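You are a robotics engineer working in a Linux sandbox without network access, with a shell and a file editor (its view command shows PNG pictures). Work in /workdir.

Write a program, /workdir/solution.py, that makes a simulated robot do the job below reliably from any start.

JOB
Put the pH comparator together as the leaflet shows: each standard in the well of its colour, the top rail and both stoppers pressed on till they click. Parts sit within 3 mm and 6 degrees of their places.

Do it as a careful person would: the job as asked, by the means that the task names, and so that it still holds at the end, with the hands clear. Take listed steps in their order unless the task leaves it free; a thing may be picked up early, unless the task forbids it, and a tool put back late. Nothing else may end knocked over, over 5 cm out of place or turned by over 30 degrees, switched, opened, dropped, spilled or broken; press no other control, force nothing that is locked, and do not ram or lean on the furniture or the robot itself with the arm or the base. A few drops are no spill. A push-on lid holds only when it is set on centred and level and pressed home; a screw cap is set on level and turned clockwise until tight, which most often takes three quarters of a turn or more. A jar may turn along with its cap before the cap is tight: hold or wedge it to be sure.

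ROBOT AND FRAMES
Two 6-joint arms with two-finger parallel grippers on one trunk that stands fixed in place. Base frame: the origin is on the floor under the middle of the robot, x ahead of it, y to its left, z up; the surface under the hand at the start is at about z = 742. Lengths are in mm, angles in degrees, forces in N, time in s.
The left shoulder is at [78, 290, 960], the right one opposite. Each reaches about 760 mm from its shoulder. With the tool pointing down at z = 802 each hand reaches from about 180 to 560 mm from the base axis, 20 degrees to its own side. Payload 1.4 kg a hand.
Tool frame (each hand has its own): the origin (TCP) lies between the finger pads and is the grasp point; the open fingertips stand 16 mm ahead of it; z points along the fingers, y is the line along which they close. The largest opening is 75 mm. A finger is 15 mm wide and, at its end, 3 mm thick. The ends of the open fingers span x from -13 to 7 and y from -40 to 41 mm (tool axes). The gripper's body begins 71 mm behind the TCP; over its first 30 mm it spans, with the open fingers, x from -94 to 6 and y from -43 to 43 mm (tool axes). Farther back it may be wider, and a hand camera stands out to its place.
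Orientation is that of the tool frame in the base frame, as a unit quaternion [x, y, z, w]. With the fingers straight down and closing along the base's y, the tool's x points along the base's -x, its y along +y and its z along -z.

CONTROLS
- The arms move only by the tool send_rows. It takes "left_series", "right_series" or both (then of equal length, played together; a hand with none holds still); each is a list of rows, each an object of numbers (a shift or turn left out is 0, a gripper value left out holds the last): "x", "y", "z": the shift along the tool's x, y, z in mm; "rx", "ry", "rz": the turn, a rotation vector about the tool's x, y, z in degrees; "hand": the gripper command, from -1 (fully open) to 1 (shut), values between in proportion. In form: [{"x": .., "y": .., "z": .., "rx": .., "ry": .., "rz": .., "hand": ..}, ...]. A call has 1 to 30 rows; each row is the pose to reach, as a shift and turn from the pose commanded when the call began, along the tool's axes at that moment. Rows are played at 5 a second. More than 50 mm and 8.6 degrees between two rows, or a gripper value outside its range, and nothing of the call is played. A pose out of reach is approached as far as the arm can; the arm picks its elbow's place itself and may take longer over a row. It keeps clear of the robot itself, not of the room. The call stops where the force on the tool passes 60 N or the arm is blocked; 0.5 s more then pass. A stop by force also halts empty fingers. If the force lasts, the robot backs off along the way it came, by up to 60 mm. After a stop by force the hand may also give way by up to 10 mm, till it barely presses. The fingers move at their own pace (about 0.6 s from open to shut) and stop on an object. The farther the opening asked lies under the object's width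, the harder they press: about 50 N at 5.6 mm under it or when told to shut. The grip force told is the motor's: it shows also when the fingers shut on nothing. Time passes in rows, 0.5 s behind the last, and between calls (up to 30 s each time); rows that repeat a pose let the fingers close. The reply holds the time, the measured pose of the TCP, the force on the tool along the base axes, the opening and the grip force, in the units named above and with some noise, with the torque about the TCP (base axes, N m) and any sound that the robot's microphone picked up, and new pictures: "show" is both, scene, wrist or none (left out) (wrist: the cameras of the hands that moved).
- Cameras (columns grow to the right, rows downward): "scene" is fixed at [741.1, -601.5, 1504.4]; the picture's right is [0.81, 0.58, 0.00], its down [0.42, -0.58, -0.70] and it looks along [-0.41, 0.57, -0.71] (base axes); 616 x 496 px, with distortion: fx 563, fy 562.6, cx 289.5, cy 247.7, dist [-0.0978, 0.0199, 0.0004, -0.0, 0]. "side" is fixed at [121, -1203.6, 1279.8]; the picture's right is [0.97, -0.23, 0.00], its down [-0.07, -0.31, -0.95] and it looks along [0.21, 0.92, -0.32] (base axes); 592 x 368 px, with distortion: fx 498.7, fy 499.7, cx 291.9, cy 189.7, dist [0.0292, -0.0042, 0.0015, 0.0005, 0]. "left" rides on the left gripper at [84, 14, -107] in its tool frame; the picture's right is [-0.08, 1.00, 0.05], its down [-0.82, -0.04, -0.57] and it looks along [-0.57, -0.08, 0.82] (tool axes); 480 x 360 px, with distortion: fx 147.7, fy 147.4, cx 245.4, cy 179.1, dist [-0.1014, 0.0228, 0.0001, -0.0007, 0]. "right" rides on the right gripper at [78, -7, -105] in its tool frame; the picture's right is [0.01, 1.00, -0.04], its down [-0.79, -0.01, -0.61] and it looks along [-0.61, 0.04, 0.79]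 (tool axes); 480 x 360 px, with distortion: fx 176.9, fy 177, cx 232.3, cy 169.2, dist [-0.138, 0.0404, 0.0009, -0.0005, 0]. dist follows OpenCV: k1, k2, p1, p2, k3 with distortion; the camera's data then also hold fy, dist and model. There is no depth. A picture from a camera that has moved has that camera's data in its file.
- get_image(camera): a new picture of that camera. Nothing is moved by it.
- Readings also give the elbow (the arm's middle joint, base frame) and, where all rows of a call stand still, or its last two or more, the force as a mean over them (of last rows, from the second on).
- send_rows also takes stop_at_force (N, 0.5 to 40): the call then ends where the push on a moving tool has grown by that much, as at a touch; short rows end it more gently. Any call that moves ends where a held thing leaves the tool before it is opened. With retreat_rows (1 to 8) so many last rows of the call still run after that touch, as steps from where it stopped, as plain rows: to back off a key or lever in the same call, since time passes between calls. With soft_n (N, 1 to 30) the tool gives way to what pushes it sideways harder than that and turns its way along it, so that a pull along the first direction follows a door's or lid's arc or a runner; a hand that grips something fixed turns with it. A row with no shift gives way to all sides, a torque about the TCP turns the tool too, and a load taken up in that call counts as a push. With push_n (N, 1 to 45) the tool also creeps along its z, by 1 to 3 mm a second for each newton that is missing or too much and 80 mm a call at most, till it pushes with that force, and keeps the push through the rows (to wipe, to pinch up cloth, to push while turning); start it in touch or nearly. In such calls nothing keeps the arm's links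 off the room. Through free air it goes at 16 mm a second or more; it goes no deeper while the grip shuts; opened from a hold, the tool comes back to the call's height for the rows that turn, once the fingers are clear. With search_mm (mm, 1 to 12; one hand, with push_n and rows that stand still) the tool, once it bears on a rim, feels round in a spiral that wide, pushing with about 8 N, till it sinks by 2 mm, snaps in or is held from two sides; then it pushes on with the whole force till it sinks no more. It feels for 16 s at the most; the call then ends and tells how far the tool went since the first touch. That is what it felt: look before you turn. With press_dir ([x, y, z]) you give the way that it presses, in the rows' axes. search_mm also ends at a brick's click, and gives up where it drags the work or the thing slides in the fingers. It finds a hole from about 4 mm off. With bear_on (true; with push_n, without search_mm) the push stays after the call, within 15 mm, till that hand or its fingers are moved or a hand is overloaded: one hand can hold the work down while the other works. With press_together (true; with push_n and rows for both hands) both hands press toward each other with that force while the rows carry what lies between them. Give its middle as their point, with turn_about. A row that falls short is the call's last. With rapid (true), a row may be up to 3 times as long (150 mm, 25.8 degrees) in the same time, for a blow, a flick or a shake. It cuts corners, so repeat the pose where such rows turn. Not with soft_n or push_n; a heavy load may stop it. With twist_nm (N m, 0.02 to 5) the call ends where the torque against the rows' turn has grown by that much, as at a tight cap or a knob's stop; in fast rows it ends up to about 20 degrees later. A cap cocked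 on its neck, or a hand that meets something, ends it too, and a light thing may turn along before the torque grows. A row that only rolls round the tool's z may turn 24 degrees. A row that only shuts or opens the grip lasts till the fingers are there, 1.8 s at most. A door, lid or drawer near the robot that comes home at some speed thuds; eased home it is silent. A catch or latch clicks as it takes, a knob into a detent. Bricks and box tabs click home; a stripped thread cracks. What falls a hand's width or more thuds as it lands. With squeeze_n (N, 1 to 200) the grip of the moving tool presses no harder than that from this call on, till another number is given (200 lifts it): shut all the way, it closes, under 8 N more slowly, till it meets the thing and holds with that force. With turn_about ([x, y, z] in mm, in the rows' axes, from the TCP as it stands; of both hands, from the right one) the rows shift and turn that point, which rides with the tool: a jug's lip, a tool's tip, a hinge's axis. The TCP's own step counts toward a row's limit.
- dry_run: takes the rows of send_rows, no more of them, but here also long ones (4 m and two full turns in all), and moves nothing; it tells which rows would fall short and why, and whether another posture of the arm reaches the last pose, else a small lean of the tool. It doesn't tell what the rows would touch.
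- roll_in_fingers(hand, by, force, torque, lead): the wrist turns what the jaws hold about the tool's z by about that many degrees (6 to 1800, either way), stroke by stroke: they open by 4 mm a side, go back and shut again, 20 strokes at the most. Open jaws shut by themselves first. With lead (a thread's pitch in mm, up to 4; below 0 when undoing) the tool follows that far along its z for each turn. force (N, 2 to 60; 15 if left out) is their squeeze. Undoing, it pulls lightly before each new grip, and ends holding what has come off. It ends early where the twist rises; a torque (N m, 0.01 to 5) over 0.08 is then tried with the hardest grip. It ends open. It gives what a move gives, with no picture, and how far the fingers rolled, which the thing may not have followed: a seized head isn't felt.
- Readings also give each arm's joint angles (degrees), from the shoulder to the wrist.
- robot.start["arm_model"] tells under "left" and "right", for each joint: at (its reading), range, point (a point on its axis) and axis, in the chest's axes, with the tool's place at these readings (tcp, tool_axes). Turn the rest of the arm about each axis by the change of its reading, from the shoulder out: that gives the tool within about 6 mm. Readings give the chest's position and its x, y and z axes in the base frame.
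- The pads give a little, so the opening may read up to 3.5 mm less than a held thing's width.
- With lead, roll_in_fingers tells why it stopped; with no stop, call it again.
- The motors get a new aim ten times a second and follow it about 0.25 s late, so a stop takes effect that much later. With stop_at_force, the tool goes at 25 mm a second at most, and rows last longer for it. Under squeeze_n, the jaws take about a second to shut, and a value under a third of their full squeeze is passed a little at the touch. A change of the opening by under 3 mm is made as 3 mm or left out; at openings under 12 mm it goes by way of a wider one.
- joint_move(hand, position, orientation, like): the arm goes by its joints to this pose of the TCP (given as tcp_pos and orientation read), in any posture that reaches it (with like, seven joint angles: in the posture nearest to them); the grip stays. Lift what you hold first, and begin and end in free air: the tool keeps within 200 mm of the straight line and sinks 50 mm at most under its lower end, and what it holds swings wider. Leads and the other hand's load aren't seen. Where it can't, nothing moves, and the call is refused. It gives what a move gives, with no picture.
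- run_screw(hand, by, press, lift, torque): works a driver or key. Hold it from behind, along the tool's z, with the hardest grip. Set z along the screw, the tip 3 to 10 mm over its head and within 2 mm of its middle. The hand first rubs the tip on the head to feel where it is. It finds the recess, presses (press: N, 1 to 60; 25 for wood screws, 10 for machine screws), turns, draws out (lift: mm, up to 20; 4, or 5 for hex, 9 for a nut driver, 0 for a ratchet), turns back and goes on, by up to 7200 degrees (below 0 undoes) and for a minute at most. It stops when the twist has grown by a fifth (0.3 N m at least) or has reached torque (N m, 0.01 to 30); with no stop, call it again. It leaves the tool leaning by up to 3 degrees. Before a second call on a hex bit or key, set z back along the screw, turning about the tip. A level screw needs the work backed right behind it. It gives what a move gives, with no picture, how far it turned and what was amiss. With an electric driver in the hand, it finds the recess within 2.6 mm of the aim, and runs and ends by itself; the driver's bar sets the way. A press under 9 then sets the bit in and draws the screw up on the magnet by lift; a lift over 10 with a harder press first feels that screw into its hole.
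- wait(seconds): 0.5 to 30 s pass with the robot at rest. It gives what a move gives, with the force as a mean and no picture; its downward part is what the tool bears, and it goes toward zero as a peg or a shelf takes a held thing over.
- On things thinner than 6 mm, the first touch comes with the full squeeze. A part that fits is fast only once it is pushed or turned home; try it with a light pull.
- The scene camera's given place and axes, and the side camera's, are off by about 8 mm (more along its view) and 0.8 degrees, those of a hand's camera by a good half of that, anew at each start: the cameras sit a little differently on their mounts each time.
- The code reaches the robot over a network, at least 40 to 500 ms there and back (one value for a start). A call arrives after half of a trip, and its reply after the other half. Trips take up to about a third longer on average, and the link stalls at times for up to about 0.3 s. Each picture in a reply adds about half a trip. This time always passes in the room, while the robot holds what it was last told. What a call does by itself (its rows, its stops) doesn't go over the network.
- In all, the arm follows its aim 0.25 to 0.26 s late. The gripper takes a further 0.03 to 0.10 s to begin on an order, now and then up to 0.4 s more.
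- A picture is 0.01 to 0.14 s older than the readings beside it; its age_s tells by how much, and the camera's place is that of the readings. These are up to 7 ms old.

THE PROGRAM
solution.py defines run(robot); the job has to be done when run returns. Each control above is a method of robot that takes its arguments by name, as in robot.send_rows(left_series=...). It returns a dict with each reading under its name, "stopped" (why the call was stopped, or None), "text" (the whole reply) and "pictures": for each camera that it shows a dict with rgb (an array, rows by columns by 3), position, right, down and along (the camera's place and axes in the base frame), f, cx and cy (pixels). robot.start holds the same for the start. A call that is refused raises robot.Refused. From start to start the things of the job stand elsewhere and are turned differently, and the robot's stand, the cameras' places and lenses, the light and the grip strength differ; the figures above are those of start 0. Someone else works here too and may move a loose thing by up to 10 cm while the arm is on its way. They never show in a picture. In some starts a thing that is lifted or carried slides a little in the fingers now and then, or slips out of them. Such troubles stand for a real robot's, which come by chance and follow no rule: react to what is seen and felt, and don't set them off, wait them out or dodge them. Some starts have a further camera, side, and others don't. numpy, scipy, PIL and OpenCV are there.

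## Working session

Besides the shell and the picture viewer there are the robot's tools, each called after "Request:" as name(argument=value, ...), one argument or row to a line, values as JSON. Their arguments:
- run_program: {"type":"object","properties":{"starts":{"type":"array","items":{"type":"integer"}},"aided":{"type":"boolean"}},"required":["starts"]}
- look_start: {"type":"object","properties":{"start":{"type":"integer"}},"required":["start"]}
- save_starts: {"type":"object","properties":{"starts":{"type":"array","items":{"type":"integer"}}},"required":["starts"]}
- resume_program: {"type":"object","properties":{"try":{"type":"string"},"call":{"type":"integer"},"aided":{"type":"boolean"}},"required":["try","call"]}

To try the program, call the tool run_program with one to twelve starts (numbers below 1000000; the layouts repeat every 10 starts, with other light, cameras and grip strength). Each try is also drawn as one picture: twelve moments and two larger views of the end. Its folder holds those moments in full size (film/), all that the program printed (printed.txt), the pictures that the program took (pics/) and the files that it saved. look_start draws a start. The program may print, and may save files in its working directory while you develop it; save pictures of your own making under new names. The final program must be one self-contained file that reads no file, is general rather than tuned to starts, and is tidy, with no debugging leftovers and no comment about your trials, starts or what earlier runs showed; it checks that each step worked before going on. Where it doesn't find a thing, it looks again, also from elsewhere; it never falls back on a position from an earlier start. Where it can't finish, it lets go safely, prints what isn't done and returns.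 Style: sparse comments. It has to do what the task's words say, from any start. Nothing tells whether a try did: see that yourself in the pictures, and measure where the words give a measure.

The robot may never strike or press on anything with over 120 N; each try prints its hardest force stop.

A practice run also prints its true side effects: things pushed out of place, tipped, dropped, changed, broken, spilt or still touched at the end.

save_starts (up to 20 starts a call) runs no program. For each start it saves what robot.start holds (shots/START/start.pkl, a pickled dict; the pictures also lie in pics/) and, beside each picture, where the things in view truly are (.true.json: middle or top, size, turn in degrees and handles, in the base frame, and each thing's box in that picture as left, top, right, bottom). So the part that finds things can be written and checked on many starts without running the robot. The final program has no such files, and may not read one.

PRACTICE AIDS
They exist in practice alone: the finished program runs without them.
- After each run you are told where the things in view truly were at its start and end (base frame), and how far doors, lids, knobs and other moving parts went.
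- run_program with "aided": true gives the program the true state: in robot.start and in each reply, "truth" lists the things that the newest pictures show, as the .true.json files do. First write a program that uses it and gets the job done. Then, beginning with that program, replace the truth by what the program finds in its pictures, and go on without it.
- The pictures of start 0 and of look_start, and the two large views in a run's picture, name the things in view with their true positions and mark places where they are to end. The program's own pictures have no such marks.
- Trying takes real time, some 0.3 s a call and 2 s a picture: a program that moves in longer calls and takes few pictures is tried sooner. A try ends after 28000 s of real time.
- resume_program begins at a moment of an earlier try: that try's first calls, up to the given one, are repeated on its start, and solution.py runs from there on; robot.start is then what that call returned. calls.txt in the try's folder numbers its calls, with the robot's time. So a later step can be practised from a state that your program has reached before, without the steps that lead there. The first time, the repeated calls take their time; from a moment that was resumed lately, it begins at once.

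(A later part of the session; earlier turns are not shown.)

```bash
cd /workdir && cat src/c_wfind.py src/e_plan.py
```

```text
def edge_map(views, z, xs, ys):
    """The edges that the views agree on at height z, each as strength * exp(2i * direction of its normal)."""
    total, weight = np.zeros((len(xs), len(ys)), np.complex64), np.full((len(xs), len(ys)), 0.03, np.float32)
    for view in views:
        i, j = (np.flatnonzero(abs(g - e) < 1.3 * view.eye[2]) for g, e in zip((xs, ys), view.eye))
        i, j = i[:len(i) // 5 * 5], j[:len(j) // 5 * 5]
        if len(i) and len(j):
            X = np.stack(np.broadcast_arrays(xs[i[2::5], None], ys[j[2::5]], z), -1)
            u, far = view.project(X), norm(view.eye - X, axis=-1)
            w = view.clear(u, 6) * ((view.eye[2] - z) / far) ** 2 * (200 / far) ** 2
            w = w * cv2.erode((w > 0).astype(np.uint8), None, borderValue=0)
            u, w = (cv2.resize(a.astype(np.float32), (len(j), len(i))) for a in (u, w))
            top = cv2.remap(view.image, u, None, cv2.INTER_LINEAR)
            g = np.square(cv2.Sobel(top, -1, 0, 1) + 1j * cv2.Sobel(top, -1, 1, 0)).sum(-1)
            window = np.s_[i[0]:i[-1] + 1, j[0]:j[-1] + 1]
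            total[window] += w * g / (abs(g) + 50 ** 2)
            weight[window] += w
    return total / weight


def outline_peaks(edges, outline, yaws, allowed):
    """The allowed places for a level outline in an edge map, the best first: (score, row, column, yaw)."""
    best, angle = np.zeros(edges.shape, np.float32), np.zeros(edges.shape)
    half = int(abs(outline[:, :2]).max() * 1.1) + 2
    for yaw in yaws:
        R, kernel = about(2, yaw), np.zeros((2 * half + 1,) * 2, np.complex64)
        cells = np.round(outline[:, :3] @ R.T).astype(int) + half
        np.add.at(kernel, (cells[:, 0], cells[:, 1]), -np.exp(2j * np.radians(heading(outline[:, 3:]) + yaw)))
        score = sum(cv2.filter2D(f(edges).copy(), -1, f(kernel).copy()) for f in (np.real, np.imag)) / len(outline)
        angle[score > best], best = yaw, np.maximum(best, score)
    i, j = np.nonzero((best == cv2.dilate(best, np.ones((15, 15)))) & (best > 0.11) & allowed)
    return sorted(zip(best[i, j], i, j, angle[i, j]), reverse=True)


def fit_pose(thing, views, others, doubt, reaches=(3, 2, 2), axes=None):
    """Fit a thing to the views. doubt is how far it may shift along and turn about axes. Returns pose and support."""
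    axes = pose(thing.T[:3, 3]) if axes is None else axes
    local, prior, v = inv(axes) @ thing.T, np.diag(np.maximum(doubt, 1e-3) ** -2.0), np.zeros(6)
    for reach in reaches:
        found = [Matches(view, thing.at(axes @ nudged(pose(), v) @ local), others, reach) for view in views]
        r, A = jacobian(lambda x: np.concatenate([m.residual(axes @ nudged(pose(), x) @ local) for m in found]), v)
        v = v - np.linalg.solve(A.T @ A + prior, A.T @ r + prior @ v)
    return axes @ nudged(pose(), v) @ local, sum(m.weight.sum() for m in found) / (len(r) + 10)


def refit(thing, views, others, axes, guesses):
    """The best fit from several guesses, each a nudge along and about axes, its doubt and a handicap."""
    fits = [fit_pose(thing.at(axes @ nudged(pose(), v) @ inv(axes) @ thing.T), views, others, doubt, (4, 3, 2, 2), axes)
            for v, doubt, _ in guesses]
    return fits[np.argmax([fit[1] - guess[2] for fit, guess in zip(fits, guesses)])]


def colour(views, thing, z, others):
    """The median hue, saturation and value of a thing's side at height z, or of its top."""
    found = []
    for view in views:
        eye = apply(inv(thing.T), view.eye) - z * UP
        toward = eye * [1, thing.round, 0]
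        toward /= norm(toward) + 1e-9
        if z >= thing.height or toward @ eye > 0.3 * norm(eye):
            X = apply(thing.T, [z * UP + toward * thing.radius * (z < thing.height)])
            found += list(view.sample(view.project(X))[view.sees(X, others)])
    return cv2.cvtColor(np.float32([[np.median(found or [(0, 0, 0)], axis=0)]]), cv2.COLOR_RGB2HSV)[0, 0]


def slid_by(view, standard):
    """How much lower than it is thought to be a standard's coloured body is seen to begin under its cap."""
    toward, slides = apply(inv(standard.T), view.eye) * [1, 1, 0], np.arange(0, 24, 0.5)
    X = np.outer(standard.solids[0].z1 - slides, UP) + standard.radius * toward / norm(toward)
    rgb = view.sample(view.project(apply(standard.T, X)))
    tint = np.minimum(hue_strength(rgb, HUES[standard.name.split()[0]]) / (rgb.max(-1) + 12), 0.3)
    return slides[np.cumsum((0.15 - tint) * (rgb.max(-1) > 35)).argmax()]


def graduation(views, cell, z):
    """How clearly a thin line shows round a cell at height z."""
    E, found = circle(z * UP, cell.radius, 24), [0]
    X, along = apply(cell.T, E[:, :3]), E[:, 3:] @ cell.T[:3, :3].T
    for view in views:
        u, n = view.across(X, along)
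        ridge = abs(2 * view.sample(u) - view.sample(u + 1.2 * n) - view.sample(u - 1.2 * n)).mean(1)
        found += list(ridge[view.clear(u) & ~cell.hides(view.eye, X, -0.2)])
    return np.mean(found)


def upper_face(rail):
    """A frame in the middle of the rail's uppermost face with z out of it, and half of that face's width."""
    half = rail.half_width(UP)
    extents = np.array([half, rail.radius] * 2)
    faces = rail.T @ pose((rail.height - half) * UP, about(1, (0, 90, 180, 270))) @ pose(np.outer(extents, UP))
    k = faces[:, 2, 2].argmax()
    return faces[k], extents[k - 1]


def blemishes(rail, views, others):
    """How clearly edges run across and along the rail's uppermost face, which in its true pose has none."""
    face, half = upper_face(rail)
    X = apply(face, grid(np.linspace(-1, 1, 7) * (half - 5), np.linspace(-119, 119, 240), (0,)).T).reshape(7, -1, 3)
    worst = []
    for k, facing in enumerate((0.2, 0.6)):
        seen = np.array([view.sees(X, others) & ((view.eye - X) @ face[:3, 2] > facing * norm(view.eye - X, axis=-1)) for view in views])
        edges = seen * [view.contrast(*view.across(X, face[:3, k])) for view in views]
        worst.append((edges.sum((0, k + 1)) / (seen.sum((0, k + 1)) + 1)).max())
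    return np.array(worst)


def rail_likeness(rail, views, others):
    """Credit for the rail showing a plain face and being sunk into nothing and, once rolled over, for showing its pins."""
    body, *pins = (apply(rail.T, solid.edges(UP, 3)[:, :3]) for solid in rail.solids)
    X = np.concatenate([body, *pins])
    sunk = max((TABLE_Z * (BOARD.distance(X * [1, 1, 0]) > 0) - X[:, 2]).max(), *(-t.distance(body).min() for t in others))
    credit = -0.03 * max(0, sunk - 2) - 0.4 * np.maximum(blemishes(rail, views, others) - (0.3, 0.18), 0).sum()
    if tilt(rail.T) > 70:
        found = [0.4]
        for view in views:
            E = seen_edges(view, rail, others)
            E = E[apply(inv(rail.T), E[:, :3])[:, 2] < 7]
            found += list(view.contrast(*view.across(E[:, :3], E[:, 3:])))
        credit += 0.5 * (np.mean(found) - 0.45)
    return credit


def likeness(part, views, others):
    """Credit for a round part's body showing one even colour in all views and, for a cell, its green tint and its mark."""
    def green(rgb):
        return rgb @ (-1, 1.6, -0.6) / (rgb.mean(-1) + 10)

    X = apply(part.T, grid((-3, 3), (-3, 3), np.linspace(11, max(0.6 * part.height, 15), 4)).T)
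    lights, tints = [], []
    for view in views:
        rgb = view.sample(view.project(X))[view.sees(X, others)]
        lights += list(rgb.mean(1))
        tints += list(green(rgb) - np.median(green(view.image[::8, ::8][view.mask[::8, ::8] == 0])))
    credit = -0.0015 * max(0, np.ptp(np.percentile(lights or [0, 255], (15, 85))) - 60)
    if part.kind == "cell":
        upper, lower = (max(graduation(views, part, z + dz) for dz in (-0.8, 0, 0.8)) for z in (33.8, part.height - 33.8))
        credit += 1.5 * np.clip(np.percentile(tints or [0], 25), -0.04, 0.05) + 0.005 * np.clip(upper - lower, -8, 8)
    return credit


def looks_right(part, views, others):
    """Whether the colours and marks at the part's pose are the part's own."""
    top = part.height - 5 * (tilt(part.T) > 30)
    (hue, tint, light), side = (colour(views, part, z, others) for z in (top, 0.65 * part.height))
    if part.kind == "rail":
        along = [colour(views, part.at(part.T @ pose(0.8 * p - 3 * UP)), part.height, others) for p in np.linspace(*part.feet, 5)]
        return sum(0 < light < 135 and tint * light < 16 + 0.12 * light for _, tint, light in along) >= 2
    if part.kind == "bottle":
        return tint > 0.3 and abs(wrap(hue)) < 25
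    return tint < 0.26 and light > 115 and (part.kind != "standard" or side[1] > 0.33)


def sort_standards(parts):
    """Share out the poses found among the standards so that the hues seen there fit best."""
    found = [(part.T, part.hue) for part in parts if part.T is not None]
    misfit = wrap(np.subtract.outer([hue for _, hue in found], [HUES[part.name.split()[0]] for part in parts]))
    for part in parts:
        part.T = None
    for i, j in zip(*linear_sum_assignment(np.minimum(misfit ** 2, 40 ** 2))):
        if abs(misfit[i, j]) < 25:
            parts[j].T, parts[j].hue = found[i]


def is_free(part, things):
    """Whether the other things leave room for a part in its pose."""
    core = apply(part.T, np.outer(np.linspace(13 if part.round else 0.8 * part.height, 0.8 * part.height, 6), UP))
    return all(t.distance(core if t.kind in SHAPES else core[-1]).min() > min(part.radius, 6) - 1
               and (tilt(part.T) < 60 or t.distance(apply(part.T, part.feet)).min() > -3) for t in things)


def attitudes(part, fallen):
    """The ways in which a part may rest: its poses over the ground, its outline from above, that outline's height and yaws."""
    r, l, h = part.solids[-1 if part.round else 0].hi
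    ways = [([pose()], circle(0, r, 64), h, [0]) if part.round else ([pose()], rectangle(-r, r, -l, l, 0, 1), h, range(0, 180, 2))]
    half = part.half_width(UP)
    lying = pose(R=about(2, np.arange(0, 360, 30))) @ pose(part.radius * UP, about(1, 90)) @ pose((half - h) * UP)
    if fallen and part.kind == "stopper":
        ways.append(([pose(h * UP, about(1, 180)), *lying], circle(0, r, 64), h - part.solids[0].hi[2], [0]))
    elif fallen:
        ways.append((lying[::6], rectangle(-half, half, -part.length, part.length, 0, 1), part.radius * (2 - part.round),
                     range(0, 180, 5 if part.round else 2)))
    if fallen and part.kind == "rail":
        # On its back, or propped on its pins and an edge.
        rolled = pose(np.outer((half, 11, 11, 12, 12), UP), about(1, (180, 58, -58, 35, -35))) @ pose((half - h) * UP)
        ways.append((rolled, rectangle(-r, r, -l, l, 0, 1), 2 * half, range(0, 180, 2)))
    return ways


def rough_poses(part, views, things, xs, ys, fallen):
    """Where the part's outline shows: (score, axes, pose in them, doubt along and about them)."""
    grounds = [0, TABLE_Z] + fallen * [7.5, 14.4, 22, *PERCHES.get(part.kind, ())]
    rim = BOARD.distance(np.stack(np.broadcast_arrays(xs[:, None], ys, TABLE_Z / 2), -1))
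    for (poses, outline, height, yaws), ground in itertools.product(attitudes(part, fallen), grounds):
        z, allowed = ground + 1.5 * (part.kind == "rail"), rim < 3 if ground >= 0 else (rim > -3) | (not part.round)
        for score, i, j, yaw in outline_peaks(edge_map(views, z + height, xs, ys), outline, yaws, allowed)[:30 if part.round else 4]:
            axes = pose((xs[i], ys[j], z), about(2, yaw))
            if ground >= 0 and score < 0.25:
                continue
            if ground > 0 and min(thing.distance(np.linspace(*apply(axes, part.feet), 9)).min() for thing in things) > 25:
                continue
            for rest in poses:
                propped = abs(rest[2, 2]) < 0.5 and ground > 0
                doubt = {"screen": (3, 5, 0.5, 0.3, 0, 2), "rail": (3, 5, 3, 1, 10 * (20 < tilt(rest) < 80), 2)}
                yield score * (0.7 if ground > 0 else 1), axes, rest, doubt.get(part.kind, (3, 3, 4 * propped, 0, 8 * propped, 10))
    if fallen and part.round:
        # It may also lean in the mouth of its seat.
        for yaw, lean in itertools.product(range(0, 360, 30), (15, 30, 45)):
            yield 0.35, part.seat.T @ pose((part.seat.depth - 3) * UP, about(2, yaw)), pose(R=about(1, lean)), (2, 2, 3, 8, 8, 0)


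def candidates(part, views, things, xs, ys, fallen):
    """Poses at which the views may show the part: (merit, pose, the views that show it best), the best first."""
    found = []
    for score, axes, rest, doubt in rough_poses(part, views, things, xs, ys, fallen):
        guess = part.at(axes @ rest)
        near = sorted((v for v in views if v.clear(v.project(guess.middle))), key=lambda v: norm(v.eye - guess.middle))[:6]
        if near and is_free(guess, things) and (not part.round or looks_right(guess, near, things)):
            guess.T, support = fit_pose(guess, near, things, doubt, (3, 3, 2, 2)[bool(tilt(rest) < 1):], axes)
            if support > 0.15 and is_free(guess, things) and looks_right(guess, near, things):
                let_down = sum(norm(T[:3, 3] - guess.T[:3, 3]) < 12 and T[:3, 2] @ guess.T[:3, 2] > 0.8 for T in part.refuted)
                credit = (likeness if part.round else rail_likeness)(guess, near, things) if part.kind != "screen" else 0
                found.append((support * score ** 0.3 + credit - 0.07 * let_down, guess.T, near))
    return sorted(found, key=lambda f: -f[0])


# ---------------------------------------------------------------- planning

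# For each kind: the height that the fingers reach down from, and how deep under it they may pinch.
PINCHES = {"screen": (56, (12,)), "standard": (57, (7, 9.5)), "rail": (20.2, (5.5,)), "cell": (48.3, (7, 10)),
           "stopper": (18.5, (5.3,)), "bottle": (36.6, (6.5,))}
MIDDLE = np.array([-100, 0, 0])


class Spot:
    """A place for a part on the block or the board, at some depth under the opening that leads to it.

    entries are the poses, in the spot's frame, in which the part may be let go; rest is the one that it then takes.
    """

    def __init__(self, base, local, depth, entries, rest=np.eye(4)):
        self.base, self.local, self.depth, self.entries, self.rest = base, local, depth, entries.reshape(-1, 4, 4), rest
        self.over = max(OVER_Z - local[2, 3], depth + 14)

    @property
    def T(self):
        return self.base.T @ self.local


def turns(part):
    """The turns that leave a part as it is."""
    return pose(R=about(2, np.arange(0, 360, 10 if part.round else 180)))


def tipped(part, *angles):
    """The part's poses when tipped over the lower edge of its body, to all sides."""
    edge = np.array([(np.sign(a) * part.solids[0].hi[0], 0, part.solids[0].lo[2]) for a in angles])
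    return turns(part)[:, None] @ pose(edge, about(1, angles)) @ pose(-edge)


def hand_points(arm, gap):
    points = []
    for z in (16, 11, 5, -1, -7, -15, -25, -35, -45, -53, -60):
        x0, x1, thick = (np.interp(-z, -FINGER[:, 0], FINGER[:, k]) for k in (1, 2, 3))
        ys = np.outer((-1, 1), (gap / 2, gap / 2 + thick)).ravel()
        points.append(grid(np.linspace(x0, x1, 2 + int((x1 - x0) / 9)), ys, (z,)).T)
    points += [grid(np.linspace(-94, 7, 8), np.linspace(-45, 45, 7), (-65,)).T, grid((-94, 7), (-45, 0, 45), (-101,)).T,
               grid((-75, -13), (-30, 30), (-140, -200)).T, grid((25, 45), (-12, 12), (-100,)).T,
               grid(*[(-15, 0, 15)] * 3).T + arm.bracket[:3, 3] + [6, 0, -6]]
    return np.concatenate(points) / arm.x[SCALE]


def clearance(X, things):
    """For each set of points, the least distance to the things, the bench and the leaflet behind it."""
    d = np.minimum(X[..., 2] - TABLE_Z, 0.85 * (165 + 0.6 * X[..., 2] - X[..., 0]))
    low = X[..., 2] < SAFE_Z + 10
    if low.any():
        P = X[low]
        middle, span = P.mean(0), norm(P - P.mean(0), axis=1).max() + 20
        d[low] = np.min([d[low], BOARD.distance(P)] + [t.distance(P) for t in things if t.distance(middle) < span], axis=0)
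    return d.min(-1)


def pinching(point, R, depth):
    """Tool poses that have a point between the pads, depth behind their tips."""
    return pose(point - (R @ np.c_[2 - 0.364 * depth, 0 * depth, 16 - depth][..., None])[..., 0], R)


def grips(part):
    """Tables of tool poses on the part, with a price for each column; a column is one hold, turned round with the part."""
    top, depths = PINCHES[part.kind]
    if tilt(part.T) < 30 or not part.round:
        frame = upper_face(part)[0] @ pose((3.5 - top) * UP) if part.kind == "rail" and tilt(part.T) > 45 else part.T
        pitch, depth, along = grid((-20, -10, 0, 8, 15, 21, 27, 33, 39, 45, 50), depths, (0,) if part.round else range(-90, 91, 15))
        holds = pinching(np.c_[0 * along, along, top - depth], aim(90, pitch), depth)
        return [(frame @ turns(part)[:, None] @ holds, ((pitch - 15) / 15) ** 2 + 0.3 * (max(depths) - depth) + (along / 30) ** 2)]
    lying, tables = bool(tilt(part.T) < 140), []
    level = about(2, heading(part.T[:3, 2])) @ about(1, (tilt(part.T) - 90) * lying)
    across = [top - depths[0]] + [top / 2, top / 4] * (top > 30), range(0, 360, 180 if lying else 30)
    endwise = [part.height - part.half_width(UP)], (90, 270)
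    for zs, yaws in [across] + [endwise] * lying:
        yaw, pitch, z = grid(yaws, (-42, -38, -33, -20, -10, 0, 10, 20, 30, 38, 43, 47), zs)
        s, c = np.sin(np.radians(pitch)), np.cos(np.radians(pitch))
        depth = np.minimum((part.radius - 2 - 4 * abs(s)) / (c + 0.364 * s), 5)
        T = pinching(apply(part.T, np.outer(z, UP)), level @ aim(yaw, pitch), depth)
        tables.append((T[None], (pitch / 30) ** 2 + (zs[0] - z) / 8))
    return tables


def stance_costs(arm, T, shifts, radius, margin, things):
    """What tool poses cost with the fingers margin clear of a radius. They must stay in reach when shifted."""
    q = arm.joints_for(T)
    room = np.min([arm.linkage.room(q)] + [arm.room(shifted(T, d)) + 1.5 for d in shifts], axis=0)
    ok, cost = room > 3, np.full(room.shape, np.inf)
    free = clearance(apply(T[ok], hand_points(arm, 2 * (radius + margin))), things)
    tight = 30 / np.clip(free, 1e-3, margin + 3) ** 2 + 15 / margin ** 2
    cost[ok] = np.where(free > 0.8, tight + (8 / room[ok]) ** 2 + (q[ok][:, 5] / 90) ** 2, np.inf)
    return cost + sum(25 * np.exp(-(norm(q - bad, axis=-1) / 15) ** 2) for bad in arm.shunned)


def takings(arm, T, half, things):
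    """For each column of tool poses: the cost, pose and opening of its best one."""
    margins = (3, 5, 8)
    cost = np.concatenate([stance_costs(arm, T, [OVER_Z * UP], half, margin, things) for margin in margins])
    k, i = np.divmod(cost.argmin(0), len(T))
    return cost.min(0), T[i, np.arange(len(i))], 2 * (half + np.take(margins, k)) * arm.x[SCALE]


def easy_to_take(arms, part, things):
    return any((takings(arm, table, part.half_width((inv(part.T) @ table[0, 0])[:, 1]), things)[0] + price).min() < 18
               for arm, (table, price) in itertools.product(arms, grips(part)))


def landings(arm, part, spot, holds, things):
    """For each hold: the cost of bringing the part to a spot, and the entry that suits best."""
    lean = abs(tilt(spot.entries) - tilt(spot.rest))[:, None]
    # A bar that enters leaning is let go at the opening and pushed upright.
    leaning = (lean[..., None] > 1) * (spot.depth > 0 and not part.round)
    height = leaning * (spot.depth - 3)
    P = shifted(spot.T @ spot.entries[:, None], height * UP)
    shifts = [(spot.over - height) * UP, leaning * (UP - P[..., :3, 2]) * (part.height - 8) + 15 * UP]
    cost = stance_costs(arm, P @ holds, shifts, part.half_width(holds[0, :, 1]), 3, things) + 6 * (lean > 1) + lean / 3
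    cost[:, (spot.depth > 0) & (abs(holds[:, 2, 1]) > 0.5)] = np.inf
    return cost.min(0), spot.entries[cost.argmin(0)]


def best_poke(arms, point, things, shifts=()):
    """The cheapest way to bring shut fingertips to a point: arm and tool pose."""
    yaw, pitch = grid(range(-180, 180, 10), range(5, 54, 3))
    T = pose(point - aim(yaw, pitch) @ TIP, aim(yaw, pitch))
    cost = np.array([stance_costs(arm, T, [25 * UP, *shifts], -5, 5, things) + (pitch / 12) ** 2 for arm in arms])
    if cost.min() == np.inf:
        raise Setback("no hand reaches the place to press")
    k, i = divmod(cost.argmin(), len(T))
    return arms[k], T[i]


def best_carry(arms, part, spots, things):
    """For each spot, the cheapest way for one of the arms to take the part there: cost, arm, tool pose, opening."""
    ways = [(np.inf, None, None, None)] * len(spots)
    for arm, (table, price) in itertools.product(arms, grips(part)):
        holds = inv(part.T) @ table[0]
        cost, T, gap = takings(arm, table, part.half_width(holds[0, :, 1]), things)
        ok = np.flatnonzero(cost < np.inf)
        for n, spot in enumerate(spots if len(ok) else ()):
            total = (cost + price)[ok] + landings(arm, part, spot, holds[ok], things)[0]
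            if total.min() < ways[n][0]:
                ways[n] = total.min(), arm, T[ok[total.argmin()]], gap[ok[total.argmin()]]
    return ways


def open_places(things, room, count):
    """Places on the board with that much room round them, the first in reach of both arms, the rest far apart."""
    X = grid(range(-170, 90, 15), range(-270, 220, 15), (0,)).T
    X = X[np.min([thing.distance(X + 8 * UP) for thing in things], axis=0) > room]
    places, far = [], -norm(X - MIDDLE, axis=1)
    for _ in range(min(count, len(X))):
        places.append(X[far.argmax()])
        far = norm(X[:, None] - places, axis=2).min(1) - 0.3 * norm(X - MIDDLE, axis=1)
    return places


def vacant(spots, part, things):
    spine = np.linspace(*part.feet, 30) + 12 * UP
    return [s for s in spots if all(t.distance(apply(s.T, spine)).min() > part.radius + 4 for t in things if t.kind in SHAPES)]


def standing_spots(part, block, things):
    """Places where a part can stand for a while."""
    if part.kind == "standard":
        spots = [Spot(block, pose((-40.3, y, 7.5)), 12.5, tipped(part, -8, 0, 8)) for y in (14.9, 74.8, -67.4)]
    elif part.kind == "screen":
        spots = [Spot(RACKS, pose((-156.8, y, 0)), 16, turns(part)) for y in (-245, -225, -265)]
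    elif part.kind == "rail":
        spots = [Spot(RACKS, pose((-138.4, y, 2.7)), 0, tipped(part, -44, -36, 0, 36, 44)) for y in (19, -5, 42)]
    else:
        spots = [Spot(RACKS, pose(p), 0, tipped(part, -8, 0, 8)) for p in open_places(things, 26, 10)]
    return vacant(spots, part, things)


def lying_spots(part, things):
    """Places where a part can lie on its side, a round one with its foot away from the robot."""
    half, tips = part.half_width(UP), np.array([0, -12, 12] if part.round else [0, -18, 18, -25, 25])
    heights = part.radius * np.cos(np.radians(tips)) + half * np.sin(np.radians(abs(tips)))
    lies = pose(np.outer(heights, UP), about(1, tips - 90)) @ pose((half - part.height) * UP)
    if part.round:
        places = itertools.product(open_places(things, part.height / 2 + 10, 6), (-80, -40, 0, 40, 80))
    else:
        places = [(p, yaw + turned) for *p, yaw in ((-138.4, 19, 11.4, 0), (-40, 175, 6, 90), (-40, -155, 6, 90)) for turned in (0, 180)]
    entries = lies @ turns(part)[::3 if part.round else 1, None]
    return vacant([Spot(RACKS, pose(p, about(2, yaw)), 0, entries, lies[0]) for p, yaw in places if part.kind != "screen"], part, things)


def route(arms, part, seat, things):
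    """The cheapest way to a part's seat, if need be over spots where it is taken anew.

    Returns the whole cost and, for the first carry, the spot, arm, tool pose and opening.
    """
    goals = [(0, seat)]

    def cheapest(T):
        ways = best_carry(arms, part.at(T), [spot for _, spot in goals], things)
        return min(((cost + more, spot, *way) for (cost, *way), (more, spot) in zip(ways, goals)), key=lambda way: way[0])

    best = cheapest(part.T)
    for spots in standing_spots(part, seat.base, things), lying_spots(part, things) if tilt(part.T) > 30 else []:
        if best[0] > 15 and spots:
            onward = [(cheapest(spot.T @ spot.rest)[0] + (3 if spot.base is seat.base else 12), spot) for spot in spots]
            goals += sorted((goal for goal in onward if goal[0] < best[0]), key=lambda goal: goal[0])[:12]
            best = cheapest(part.T)
    return best
```

```bash
cd /workdir && cat src/d_arm.py; cat lib.py src/z_dev.py
```

```text
# ---------------------------------------------------------------- arms

JOINTS = [0, 1, 3, 4, 5, 6]
TRUNK = Box(-200, 148, -417, 417, -180, -85)
HULL = [(60, 0, -150), (75, 0, -110), (-44, 38, -60), (-44, -38, -60), (-44, 0, -146)]


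class Linkage:
    """Closed-form kinematics of one arm in the base frame, for single poses or stacks of them."""

    def __init__(self, model, chest):
        self.rest, self.limits = np.array(model["at"])[JOINTS], np.array(model["range"])[JOINTS].T
        P, A = np.array(model["point"])[JOINTS] + chest, np.array(model["axis"])[JOINTS]
        R = Rotation.from_matrix(np.transpose(model["tool_axes"])).as_matrix()
        self.chest, self.foot, self.swing = chest, P[0], heading(P[3] - P[0])
        out = about(2, self.swing)[:, 0]
        wrist = P[4] + A[4] * ((P[5] - P[4]) @ A[4])
        self.wrist = (wrist - model["tcp"] - chest) @ R
        self.links = np.diff([(p - P[0]) @ (out + 1j * UP) for p in (*P[:4], wrist)])
        self.sign = np.sign([A[0, 2], *(A[1:4] @ np.cross(UP, out)), A[4] @ out, -A[5] @ R[:, 2]])
        self.bend = self.wrist_angles(self.swing, R)
        self.limits[0, 2] = self.rest[2] - np.angle(self.links[1] / self.links[2], deg=True) + 7

    @staticmethod
    def wrist_angles(swing, R):
        M = about(2, -swing) @ R @ DOWN
        return np.degrees(np.stack([np.arctan2(M[..., 0, 2], M[..., 2, 2]), -np.arcsin(np.clip(M[..., 1, 2], -1, 1)),
                                    np.arctan2(M[..., 1, 0], M[..., 1, 1])], -1))

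    def chain(self, q, stretch=0):
        """Upper arm, forearm and wrist link as complex numbers, outward + i * up."""
        d = (q - self.rest) * self.sign
        return self.links[1:] * (1 + stretch / abs(self.links[1:])) * np.exp(-1j * np.radians(np.cumsum(d[..., 1:4], -1)))

    def forward(self, q, stretch=0):
        d = (q - self.rest) * self.sign
        w = self.links[0] + self.chain(q, stretch).sum(-1)
        Z = about(2, self.swing + d[..., 0])
        R = (Z @ about(1, self.bend[0] + d[..., 1:4].sum(-1)) @ about(0, self.bend[1] + d[..., 4])
             @ about(2, self.bend[2] + d[..., 5]) @ DOWN)
        return pose(self.foot + Z[..., 0] * w.real[..., None] + UP * w.imag[..., None] - R @ self.wrist, R)

    def inverse(self, T, stretch=0):
        upper, fore, last = self.links[1:] * (1 + stretch / abs(self.links[1:]))
        w = T[..., :3, 3] + T[..., :3, :3] @ self.wrist - self.foot
        bend = wrap(self.wrist_angles(heading(w), T[..., :3, :3]) - self.bend)
        z = np.hypot(w[..., 0], w[..., 1]) + 1j * w[..., 2] - self.links[0] - last * np.exp(-1j * np.radians(bend[..., 0]))
        cosine = (abs(z) ** 2 + abs(upper) ** 2 - abs(fore) ** 2) / (2 * abs(z) * abs(upper))
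        elbow = z / abs(z) * abs(upper) * np.exp(1j * np.arccos(np.clip(cosine, -1, 1)))
        a, b = -np.angle(elbow / upper, deg=True), -np.angle((z - elbow) / fore, deg=True)
        d = np.stack([heading(w) - self.swing, a, b - a, bend[..., 0] - b, bend[..., 1], bend[..., 2]], -1)
        return self.rest + d * self.sign

    def loads(self, q):
        """Rough gravity torques on the joints, N m."""
        upper, fore, last = np.moveaxis(self.chain(q).real, -1, 0) / 1000
        lean = -0.4 * np.sin(np.radians(self.bend[1] + (q[..., 4] - self.rest[4]) * self.sign[4]))
        return np.stack([0 * last, 30 * upper + 19 * fore + 19 * last, 19 * (fore + last), 19 * last, lean, 0 * last], -1) * self.sign

    def room(self, q):
        """Degrees left to the nearest joint limit; fewer near full stretch, the trunk or the shoulder."""
        X = apply(self.forward(q), HULL)
        free = np.minimum(TRUNK.distance(X - self.chest) - 55, norm(X - self.foot - 60 * UP, axis=-1) - 108)
        return np.minimum(np.minimum((q - self.limits[0]) * [1, 1, 0.4, 1, 1, 1], self.limits[1] - q).min(-1), free.min(-1) / 3)


# An arm's unknowns: joint zeros, backlash, sag, link lengths, camera mount, stand and the kit's scale.
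ZERO, PLAY, SAG, STRETCH, MOUNT, STAND, SCALE = np.s_[0:6, 6:12, 12:18, 18:21, 21:27, 27:33, 33]
GUESS = np.r_[[0] * 6, 0.17, 0.1, 0.05, 0.05, 0.1, 0.08, 0, 0.08, 0, 0.5, 0.85, 0, [0] * 13, 1.0, 0, 1.02]
DOUBT = np.r_[2, 2, 2, 3, 3, 3, [0.06] * 6, 0.01, 0.07, 0.12, 0.3, 0.4, 0.01, [1.2] * 3, [4] * 3, [0.5] * 3,
              20, 20, 15, 0.5, 0.6, 3, 0.05]
JITTER = np.diag(np.square([0.5, 0.5, 0.5, 0.14, 0.14, 0.14]))
# How far each joint trails its command, in degrees: by itself, and more for each N m that it bears.
DRAG, LOAD_DRAG = np.array([[0.42, 0.47, 0.68, 0.8, 0.86, 0.8], [0, 0.12, 0.05, 0, 1.15, 0]])
# How far each joint gives to a N m, and the share of the arm's weight that the motors leave unborne.
GIVE, DROOP = np.degrees(1 / np.array([80, 80, 80, 10, 10, 10])), 0.045
ROW_KEYS = ("x", "y", "z", "rx", "ry", "rz")


class Arm:
    """One arm: a self-calibrating model of where it truly is, and moves that allow for joint friction."""

    def __init__(self, robot, side):
        self.robot, self.side = robot, side
        self.linkage = Linkage(robot.start["arm_model"][side], np.array(robot.start["chest position"]))
        self.x, self.spread, self.sightings = GUESS.copy(), np.diag(DOUBT ** 2), []
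        self.kit = pose()
        self.trim, self.lag = np.zeros(6), np.zeros(6)
        self.held = self.grip = None
        self.snapped, self.shunned = False, []
        self.read(robot.start)
        self.command, self.synced = self.reading, False
        self.bracket = inv(self.reading) @ View(robot.start["pictures"][side]).T

    def read(self, reply):
        def get(key):
            return np.array(reply[f"{self.side}_{key}"], float)

        told = pose(get("tcp_pos"), Rotation.from_quat(get("orientation")).as_matrix())
        q = get("joint angles")[JOINTS]
        r, A = jacobian(lambda x: np.r_[(x - q) / 0.04, offset(self.linkage.forward(x), told) / 0.08], q)
        self.q = q - np.linalg.lstsq(A, r, rcond=None)[0]
        self.reading = self.linkage.forward(self.q)
        self.gap, self.force, self.reply = float(get("finger_gap")), get("wrist_force"), reply
        self.listen(reply)

    def listen(self, reply):
        self.snapped |= any(row.startswith("heard") and ("snap" in row or "click" in row) for row in reply["text"].splitlines())

    def call(self, control, **arguments):
        try:
            self.read(getattr(self.robot, control)(**arguments))
            hitch = self.reply["stopped"] or "out of reach" * ("out of reach" in self.reply["text"])
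        except self.robot.Refused as refusal:
            hitch = str(refusal)
        if hitch:
            self.command, self.synced = self.reading, False
        if self.held:
            self.held.T = self.tool @ self.grip
            if not self.clasps(self.held):
                self.held, hitch = None, "the part slipped out"
        if hitch:
            raise Setback(f"{self.side} hand: {hitch}")

    def tool_at(self, q, lag, x):
        true = q + x[ZERO] - x[PLAY] * lag + x[SAG] * self.linkage.loads(q)
        T = inv(nudged(self.kit, x[STAND])) @ self.linkage.forward(true, x[STRETCH])
        T[..., :3, 3] /= x[SCALE]
        return T

    def camera_on_tool(self, x):
        T = nudged(self.bracket, x[MOUNT])
        T[:3, 3] /= x[SCALE]
        return T

    @property
    def tool(self):
        return self.tool_at(self.q, self.lag, self.x)

    @property
    def foot(self):
        return apply(inv(nudged(self.kit, self.x[STAND])), self.linkage.foot) / self.x[SCALE]

    def joints_for(self, T):
        T = nudged(self.kit, self.x[STAND]) @ pose(T[..., :3, 3] * self.x[SCALE], T[..., :3, :3])
        q = self.linkage.inverse(T, self.x[STRETCH]) - self.x[ZERO]
        return q - self.x[SAG] * self.linkage.loads(q - self.x[SAG] * self.linkage.loads(q))

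    def room(self, T):
        return self.linkage.room(self.joints_for(T))

    # -- seeing

    def hand_mask(self, view):
        mask, back = np.zeros_like(view.mask), inv(nudged(self.bracket, self.x[MOUNT]))

        def fill(points, grow):
            u = view.lens(apply(back, points))[:, None] + grow * circle(0, 1, 8)[:, :2]
            cv2.fillConvexPoly(mask, cv2.convexHull(u.reshape(-1, 2).round().astype(np.int32)), 255)

        for side, k in itertools.product((-1, 1), range(len(FINGER) - 1)):
            fill([(x, side * (self.gap / 2 + t), z) for z, x0, x1, thick in FINGER[k:k + 2]
                  for x in (x0, x1) for t in (0, thick)], 2.5 + 1.5 * k)
        fill(grid((-90, 10), np.linspace(-47, 47, 5), (-62, -101)).T, 9)
        fill(grid((-70, -15), (-30, 30), (-100, -130, -150)).T, 9)
        return mask

    def predict(self, q, lag, T):
        """How far camera pose T is from the model's, and the model's derivative by its unknowns."""
        r, A = jacobian(lambda x: offset(T, self.tool_at(q, lag, x) @ self.camera_on_tool(x)), self.x, 1e-4)
        return r, -A

    def look(self, block, parts):
        """Take a picture, find the camera's pose from block and board, and learn from it."""
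        reply = self.robot.get_image(camera=self.side)
        self.listen(reply)
        view = View(reply["pictures"][self.side])
        view.mask = self.hand_mask(view)
        view.T = guess = self.tool @ self.camera_on_tool(self.x)
        A = self.predict(self.q, self.lag, guess)[1]
        spread = A @ self.spread @ A.T + JITTER
        seen = locate_camera(view, spread, block, parts, len(self.sightings) < 8)
        if seen:
            soften = inv(np.eye(6) + seen[0] @ JITTER)
            self.learn((self.q, self.lag, guess, soften @ seen[0], soften @ seen[1]))
        view.tool = view.T @ inv(self.camera_on_tool(self.x))
        view.error = offset(view.tool, self.tool)
        return view

    def learn(self, sighting):
        self.sightings.append(sighting)
        anew = len(self.sightings) <= 12
        for _ in range(3 if anew else 1):
            H = np.diag(DOUBT ** -2.0) if anew else inv(self.spread)
            b = H @ (GUESS - self.x) * anew
            for q, lag, T, info, pull in self.sightings if anew else [sighting]:
                r, A = self.predict(q, lag, T)
                H, b = H + A.T @ info @ A, b + A.T @ (info @ r + pull)
            self.spread = inv(H)
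            self.x = self.x + self.spread @ b

    # -- moving

    def send(self, commands, gap=None):
        """Play joint commands as rows. Rows count from the last commanded pose, so that is tracked."""
        commands = np.clip(commands, self.linkage.limits[0] + 1, self.linkage.limits[1] - 1)
        poses = [self.command]
        for T in self.linkage.forward(commands):
            last, d = poses[-1], offset(T, poses[-1])
            n = 1 + int(max(norm(d[:3]) / 48, norm(d[3:]) / 8.3))
            poses += [nudged(last, d * (k + 1) / n) for k in range(n)]
        hand = {} if gap is None else {"hand": float(np.clip(1 - gap / 37.5, -1, 1))}
        for first in range(1, len(poses), 30):
            steps = [offset(inv(self.command) @ T, pose()) for T in poses[first:first + 30]]
            steps = [np.r_[s[:3].round(1), s[3:].round(2)] for s in steps]
            rows = [dict(zip(ROW_KEYS, map(float, s)), **hand) for s in steps]
            self.command = self.command @ nudged(pose(), steps[-1])
            self.call("send_rows", **{self.side + "_series": rows})
            trail = self.linkage.inverse(self.command) - self.q
            self.lag = np.where(abs(trail) > 0.5 * self.drag(self.q), np.sign(trail), self.lag)

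    def drag(self, q):
        return DRAG + LOAD_DRAG * abs(self.linkage.loads(q))

    def sync(self, q=None):
        """Give an absolute command, after which the commanded pose is known exactly."""
        q = np.clip(self.q if q is None else q, self.linkage.limits[0] + 3, self.linkage.limits[1] - 3)
        T = self.linkage.forward(q)
        p, quat = T[:3, 3].round(1), Rotation.from_matrix(T[:3, :3]).as_quat().round(3)
        self.command, self.synced = pose(p, Rotation.from_quat(quat).as_matrix()), True
        self.call("joint_move", hand=self.side, position=p.tolist(), orientation=quat.tolist(), like=np.insert(q, 2, 0).tolist())

    def within_limits(self, q):
        if (q < self.linkage.limits[0] + 1).any() or (q > self.linkage.limits[1] - 1).any():
            raise Setback(f"the {self.side} hand can't get there")
        return q

    def lead(self, path, way, gap=None):
        """Take the joints along path, commanding each ahead by its drag in the way that it turns."""
        ahead = way * (self.drag(path) + self.x[PLAY]) - DROOP * GIVE * self.linkage.loads(path)
        self.send(np.pad(path + ahead + self.trim, ((0, 2), (0, 0)), "edge"), gap)

    def follow(self, path, gap=None):
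        way, last = np.zeros_like(path), self.q - self.x[PLAY] * self.lag
        for k, q in enumerate(path):
            way[k] = np.sign(q - last) * (abs(q - last) > 0.06)
            last = np.where(way[k], q, last)
        for k in range(len(path) - 2, -1, -1):
            way[k] = np.where(way[k], way[k], way[k + 1])
        for k in range(len(path)):
            way[k] = np.where(way[k], way[k], way[k - 1] if k else self.lag)
        self.lead(path, way, gap)

    def arc(self, A, B, pace):
        """Joint path from tool pose A to B that sweeps round the arm's foot; pace is units a row."""
        a, b = A[:3, 3] - self.foot, B[:3, 3] - self.foot
        sweep = wrap(heading(b) - heading(a))
        b, twist = about(2, -sweep) @ b, offset(pose(R=about(2, -sweep) @ B[:3, :3]), A)[3:]
        qa, qb = self.joints_for(A), self.within_limits(self.joints_for(B))
        n = int(max(norm(B[:3, 3] - A[:3, 3]), 6 * (norm(twist) + abs(sweep)), 6 * abs(qb - qa)[5]) / pace * 1.5) + 2
        t = np.arange(1, n + 1) / n
        t = t * t * (3 - 2 * t)
        T = self.tool_at(qa + t[:, None] * (qb - qa), 0, self.x)
        p = self.foot + (about(2, sweep * t) @ (a + t[:, None] * (b - a))[..., None])[..., 0]
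        for share in (1, 0.5, 0):
            path = self.joints_for(shifted(T, share * (p - T[:, :3, 3])))
            if self.linkage.room(path).min() > min(2, self.linkage.room(qa), self.linkage.room(qb)) - 0.5:
                break
        return path

    def move(self, *goals, pace=35, gap=None):
        stops = [self.tool, *goals]
        self.follow(np.concatenate([self.arc(A, B, pace) for A, B in zip(stops, goals)]), gap)

    def shift(self, d, pace):
        self.move(shifted(self.tool, d), pace=pace)

    def levers(self, q, point):
        """How a point of the tool's frame moves with each joint, units a degree."""
        return jacobian(lambda q: apply(self.tool_at(q, 0, self.x), point), q)[1]

    def settle(self, T, points, tolerance, most=np.inf, sunk=np.inf):
        """Come down on pose T until these points of the tool's frame are within tolerance of their places.

        Small corrections make the joints stick and jump, so each try lifts off and brings all of them in sliding.
        False if a try misses by more than most, as when something is in the way, or ends lower than T by sunk.
        """
        q = self.within_limits(self.joints_for(T))
        J = self.levers(q, np.mean(points, axis=0))
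        back = np.r_[1, 1.8 * np.sign(J[2, 1:3]), 0, 0, 1.4]
        back[3:5] = np.clip(np.linalg.solve(J[:2, 3:5], -J[:2] @ back), -6, 6)
        for k in range(9):
            self.lead(q + np.outer((1, 1, 1, 1, 0.75, 0.5, 0.25, 0), back), np.outer([1] * 3 + [-1] * 5, np.sign(back)))
            off = apply(T, points) - apply(self.tool, points)
            miss = norm(off * [1, 1, 0.5], axis=1).max()
            print(round(miss, 1), end=' ')  # DBG
            if miss > most or off[:, 2].min() > sunk or self.snapped:
                return False
            if miss < tolerance * (1 + 0.1 * k):
                break
            self.trim = np.clip(self.trim + (q - self.q + self.x[PLAY] * self.lag) / min(k + 1.5, 3), -2, 2)
        return miss < 3 * tolerance

    def press(self, point, most):
        """Bear straight down with a point of the tool, harder and harder until something snaps, then ease off."""
        start = last = self.linkage.inverse(self.command)
        height = apply(self.tool, point)[2]
        for force in range(4, most + 1, 4):
            command = start - GIVE * force * np.degrees(self.levers(self.q, point)[2]) / 1000
            self.send(np.pad(np.linspace(last, command, 4)[1:], ((0, 1), (0, 0)), "edge"))
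            print('   ', self.force, apply(self.tool, point).round(1), self.snapped)  # DBG
            last = command
            if self.snapped or apply(self.tool, point)[2] < height - 10 - force / 2.2:
                break
        self.send(np.linspace(last, start, 5)[1:])

    def fingers(self, gap):
        self.call("send_rows", **{self.side + "_series": [{"hand": float(np.clip(1 - gap / 37.5, -1, 1))}] * 2})

    def clasps(self, part):
        half = part.half_width(self.grip[1])
        return abs(self.gap + 0.6 - 2 * half * self.x[SCALE]) < 1.2 + 0.1 * half

    def hang(self, T):
        """How far the hand and its load reach below the tool's origin."""
        X = hand_points(self, self.gap)
        if self.held:
            X = np.r_[X, apply(self.grip, self.held.corners)]
        return T[2, 3] - apply(T, X)[:, 2].min()

    def above(self, T, height):
        """T raised till the hand and its load clear a height, and drawn in as far as the arm's reach asks."""
        T = shifted(T, UP * max(0, height + self.hang(T) - T[2, 3]))
        inward = (self.foot - T[:3, 3]) * [1, 1, 0]
        T = shifted(T, np.outer(range(0, 80, 3), inward / norm(inward)))
        return T[np.minimum(self.joints_for(T)[:, 2] - self.linkage.limits[0, 2], 8).argmax()]

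    def rise(self):
        """Go straight up out of whatever the hand is in, and on over the top of everything."""
        high = self.above(self.tool, SAFE_Z)
        climb = high[2, 3] - self.tool[2, 3]
        if climb > 8:
            steps = [self.above(self.tool, SAFE_Z - d) for d in np.linspace(climb, 0, int(climb / 8) + 2)[1:]]
            self.follow(self.joints_for(np.array(steps)))

    def travel(self, T, gap=None):
        """Go to T over the top of everything."""
        self.rise()
        if not self.synced:
            self.sync()
        self.trim = np.zeros(6)
        self.move(self.above(T, SAFE_Z), T, gap=gap)

    def park(self):
        """Draw back to the arm's own side, high over the bench."""
        side = np.sign(self.linkage.foot[1])
        self.sync(self.linkage.inverse(pose(self.linkage.foot + [190, 170 * side, 50], aim(40 * side))))

    def viewpoints(self, target, heights, rolls=(0,), sides=(0,)):
        """Reachable tool poses whose camera has target in the free part of its picture."""
        yaw, pitch, roll, ahead, side, height = grid(range(-100, 101, 20), (-20, -10, 0, 15, 30, 45), rolls,
                                                     (2, 10, 18), sides, heights)
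        R = aim(heading(target - self.foot) + yaw, pitch, roll)
        ray = (R @ about(1, -ahead) @ about(0, side))[:, :, 2]
        eye = target + ray * ((height - target[2]) / np.minimum(ray[:, 2], -0.1))[:, None]
        T = pose(eye - R @ self.camera_on_tool(self.x)[:3, 3], R)
        good = (self.room(T) > 6) & (T[:, 2, 3] > SAFE_Z + 16) & (norm(T[:, :2, 3] - self.foot[:2], axis=1) > 190)
        return T[good], eye[good], np.c_[yaw, pitch, ahead][good]


import glob,pickle,sys,json
for f in sorted(glob.glob('/workdir/src/[a-w]_*.py')): exec(compile(open(f).read(),f,'exec'))
from PIL import Image
from tr import truth
np.set_printoptions(suppress=True,precision=2,linewidth=200)
SURVEYS={s:f'runs/009_start{s}' for s in (0,2,3,4,5,7,9)}; SURVEYS.update({1:'runs/008_start1',6:'runs/007_start6',8:'runs/007_start8'})
class FakeRobot:
    def __init__(s,start): s.start=start
def load(run):
    L=pickle.load(open(run+'/log.pkl','rb'))
    arms={s:Arm(FakeRobot(L['log'][0][2]),s) for s in('left','right')}
    views=[]
    for d in L['views']:
        v=View(L['log'][d['i']][2]['pictures'][d['side']]); a=arms[d['side']]
        a.x,a.gap,a.kit,a.bracket=d['x'],d['gap'],d['kit'],d['bracket']
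        v.mask=a.hand_mask(v); v.__dict__.update(d); views.append(v)
    return L,views,arms
def draw(v,things,S=3,box=None,others=(),gamma=1,col=(0,255,0)):
    im=(255*(v.image/255)**gamma).astype(np.uint8)
    if box is None: box=(0,0,*v.size)
    l,t,r,b=map(int,box)
    M=np.array([[S,0,(0.5-l)*S-0.5],[0,S,(0.5-t)*S-0.5]],float)
    im=cv2.warpAffine(im,M,(int((r-l)*S),int((b-t)*S)),flags=cv2.INTER_CUBIC)
    for th in things:
        X=apply(th.T,th.edges(v.eye)[:,:3]); X=X[v.sees(X,others)]
        for u in v.project(X): cv2.circle(im,tuple(((u@M[:,:2].T+M[:,2])*16).round().astype(int).tolist()),12,col,-1,cv2.LINE_AA,4)
    return im
def around(v,X,half):
    u=v.project(np.array(X,float)).round(); h=np.broadcast_to(half,2); return (*(u-h),*(u+h))
def sheet(ims,cols,out='v/a.png',labels=None):
    h=max(i.shape[0] for i in ims); w=max(i.shape[1] for i in ims)
    M=np.zeros((h*((len(ims)+cols-1)//cols),w*cols,3),np.uint8)
    for k,i in enumerate(ims):
        i=np.ascontiguousarray(np.clip(i,0,255).astype(np.uint8))
        if i.ndim==2: i=np.dstack([i]*3)
        if labels: cv2.putText(i,str(labels[k]),(2,11),0,0.4,(0,0,0),3); cv2.putText(i,str(labels[k]),(2,11),0,0.4,(255,255,0),1)
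        M[k//cols*h:k//cols*h+i.shape[0],k%cols*w:k%cols*w+i.shape[1]]=i
    Image.fromarray(M).save(out)
def all_edges(th,eye):
    e=apply(inv(th.T),eye); E=np.concatenate([s.edges(e,th.spacing) for s in th.solids]+th.marks)
    return np.c_[apply(th.T,E[:,:3]),E[:,3:]@th.T[:3,:3].T]
def fit_shape(make,p,views,others=(),reaches=(4,3,2,2),prior=3,maxd=400):
    p=np.array(p,float);p0=p.copy()
    for reach in reaches:
        H=np.eye(len(p))/np.square(prior); b=H@(p0-p); th=make(p); ths=[make(p+1e-4*e) for e in np.eye(len(p))]
        for v in views:
            E=all_edges(th,v.eye); ok=v.sees(E[:,:3],others)&~th.hides(v.eye,E[:,:3],-0.25)&(norm(E[:,:3]-v.eye,axis=1)<maxd)
            if ok.sum()<5: continue
            u,n,w=v.match(E[ok,:3],E[ok,3:],reach)
            r=((v.project(E[ok,:3])-u)*n).sum(1); w=w/(1+(r/(0.22*reach))**2)
            try: A=np.array([(((v.project(all_edges(t,v.eye)[ok,:3])-u)*n).sum(1)-r)/1e-4 for t in ths]).T
            except IndexError: continue
            H+=A.T@(A*w[:,None])/.36; b-=A.T@(w*r)/.36
        p=p+np.linalg.solve(H,b)
    return p,np.sqrt(np.diag(inv(H)))
def replay(run,others=()):
    L=pickle.load(open(run+'/log.pkl','rb')); R=FakeRobot(L['log'][0][2])
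    arms={s:Arm(R,s) for s in('left','right')}; views=[]
    for d in L['views']:
        a=arms[d['side']]; a.q,a.lag,a.gap,a.kit=d['q'],d['lag'],d['gap'],d['kit']
        R.get_image=lambda camera: L['log'][d['i']][2]
        before=a.tool; v=a.look(others); v.before=before; v.side=d['side']; v.q=a.q; v.lag=a.lag; views.append(v)
    return L,views,arms
BLK={0:(472,-25,6),1:(588,94,8),2:(585,-156,-2),3:(607,12,4),4:(466,26,14),5:(517,-71,7),6:(486,7,10),7:(528,-205,-7),8:(461,-59,-1),9:(586,-240,-9)}
def survey(s):
    L,V,arms=load(SURVEYS[s]); P,X=pickle.load(open(f'v/rep{s}.pkl','rb'))
    for v,(T,sup) in zip(V,P): v.T,v.support=T,sup
    for k in arms: arms[k].x=X[k]
    return V,arms
def kit_truth(s):
    T=truth(s%10); sc=[t for t in T if t['name']=='top rail'][0]['size'][0]/250
    z0=[t for t in T if t['name']=='opal screen'][0]['foot_top_z'][0]
    x,y,a=BLK[s%10]; K=pose((x,y,z0),about(2,a))@pose((15.85*sc,0,0))
    return [(t['name'],apply(inv(K),[*t['centre'][:2],t['foot_top_z'][0]])/sc,wrap(t['yaw']-a-90,180)) for t in T if 'bo' not in t['name'].split()[-1][:2] and 'block' not in t['name'] or 'bottle' in t['name']]
def extra(o): return [l for l in o['text'].split('\n') if not l.startswith(('left_','right_','chest','clock','left joints','right joints'))]
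def thing(n,T): return Thing(n,*SHAPES[n.split()[-1]]).at(T)
def posed(v,n): return thing(n,v.tool@v.grip if v.held==n else v.parts[n])
def others_in(v,n=None): return [RACKS,BLOCK.at(v.block)]+[thing(k,T) for k,T in v.parts.items() if k!=n]
def fake_job(L,arms):
    job=Job(FakeRobot(L['log'][0][2])); job.arms=list(arms.values()); return job
def history(L,word):
    last={}
    for i,(n,k,o) in enumerate(L['log']):
        for t in o.get('truth') or []:
            if word in t['name']:
                key=(tuple(t['centre']),t['yaw'],t['tilt'])
                if key not in last: print(i,o.get('clock'),t['name'],key)
                last[key]=1
def kit_frame(L):
    T=L['log'][0][2]['truth']; b=[t for t in T if 'block' in t['name']][0]
    sc=[t for t in T if t['name']=='top rail'][0]['size'][0]/250
    return pose((*b['centre'][:2],b['foot_top_z'][0]),about(2,b['yaw']+90))@pose((15.85*sc,0,0)),sc
def true_at(L,i,word):
    K,sc=kit_frame(L)
    return [((apply(inv(K),t['centre'])/sc).round(),t['yaw'],t['tilt']) for t in L['log'][i][2].get('truth') or [] if word in t['name']]
def sv(n):
    D,start=pickle.load(open(f'v/sv/{n}.pkl','rb')); S=[]
    for d in D:
        v=View.__new__(View); v.__dict__.update(d); v.image=v.image.astype(np.float32); S.append(v)
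    return S,Job(FakeRobot(start))
def svs():
    out={}
    for f in sorted(glob.glob('v/sv/*.pkl')): out[int(f[:-4].split('start')[1])]=f[5:-4]
    return sorted(out.items())
Thing.refuted=[]
Thing.seat=Spot(RACKS,pose((900,0,0)),0,np.eye(4))

DEV = {}
main = globals().get("main", run)


def run(robot):
    import pickle, traceback, time
    np.set_printoptions(suppress=True, precision=2, linewidth=220, legacy='1.25')
    for c in ("scene", "left", "right"):
        if c not in robot.start["pictures"]:
            o = robot.wait(seconds=0.5)
            robot.start.update({k: v for k, v in o.items() if k not in ("pictures", "truth")})
            robot.start["pictures"].update(robot.get_image(camera=c)["pictures"])
    log = [("start", {}, robot.start)]

    class Spy:
        start, Refused = robot.start, robot.Refused

        def __getattr__(self, name):
            def call(**k):
                o = getattr(robot, name)(**k)
                log.append((name, k, o))
                ex = [l for l in o['text'].split('\n') if l and not l.startswith(('left', 'right', 'chest', 'clock', 'stops so far', 'stopped'))]
                if name != 'get_image' and (ex or o['stopped']): print('<<', len(log) - 1, name, (o['stopped'] or '')[:75], *ex, '>>')
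                return o
            return call
    DEV['log'] = log
    views, moves = [], []
    look, send = Arm.look, Arm.send

    def spy_look(self, *a, **k):
        v = look(self, *a, **k)
        v.index = len(log) - 1
        views.append(dict(i=len(log) - 1, side=self.side, T=v.T, tool=v.tool, q=self.q, lag=self.lag, x=self.x, gap=self.gap, support=v.support, kit=self.kit, model=self.tool, bracket=self.bracket,
                          held=self.held and self.held.name, grip=self.grip, block=a[0].T, parts={p.name: p.T for p in a[1]}))
        return v

    def spy_send(self, commands, *a, **k):
        q0 = self.q
        o = send(self, commands, *a, **k)
        moves.append(dict(i=len(log) - 1, side=self.side, q0=q0, cmd=np.array(commands), q=self.q, loads=self.linkage.loads(self.q), synced=self.synced, tool=self.tool, force=self.force))
        return o
    Arm.look, Arm.send = spy_look, spy_send
    t0 = time.process_time()
    import contextlib
    with open('out.txt', 'w') as fh:
        try:
            with contextlib.redirect_stdout(fh):
                main(Spy())
        except BaseException:
            fh.write(traceback.format_exc())
            print(traceback.format_exc()[-130:])
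    print(DEV.get('summary', ''), end=' ')
    print('cpu', round(time.process_time() - t0), 'pics', len(views))
    pickle.dump(dict(log=log, views=views, moves=moves, notes=DEV.get('notes')), open("log.pkl", "wb"))
```

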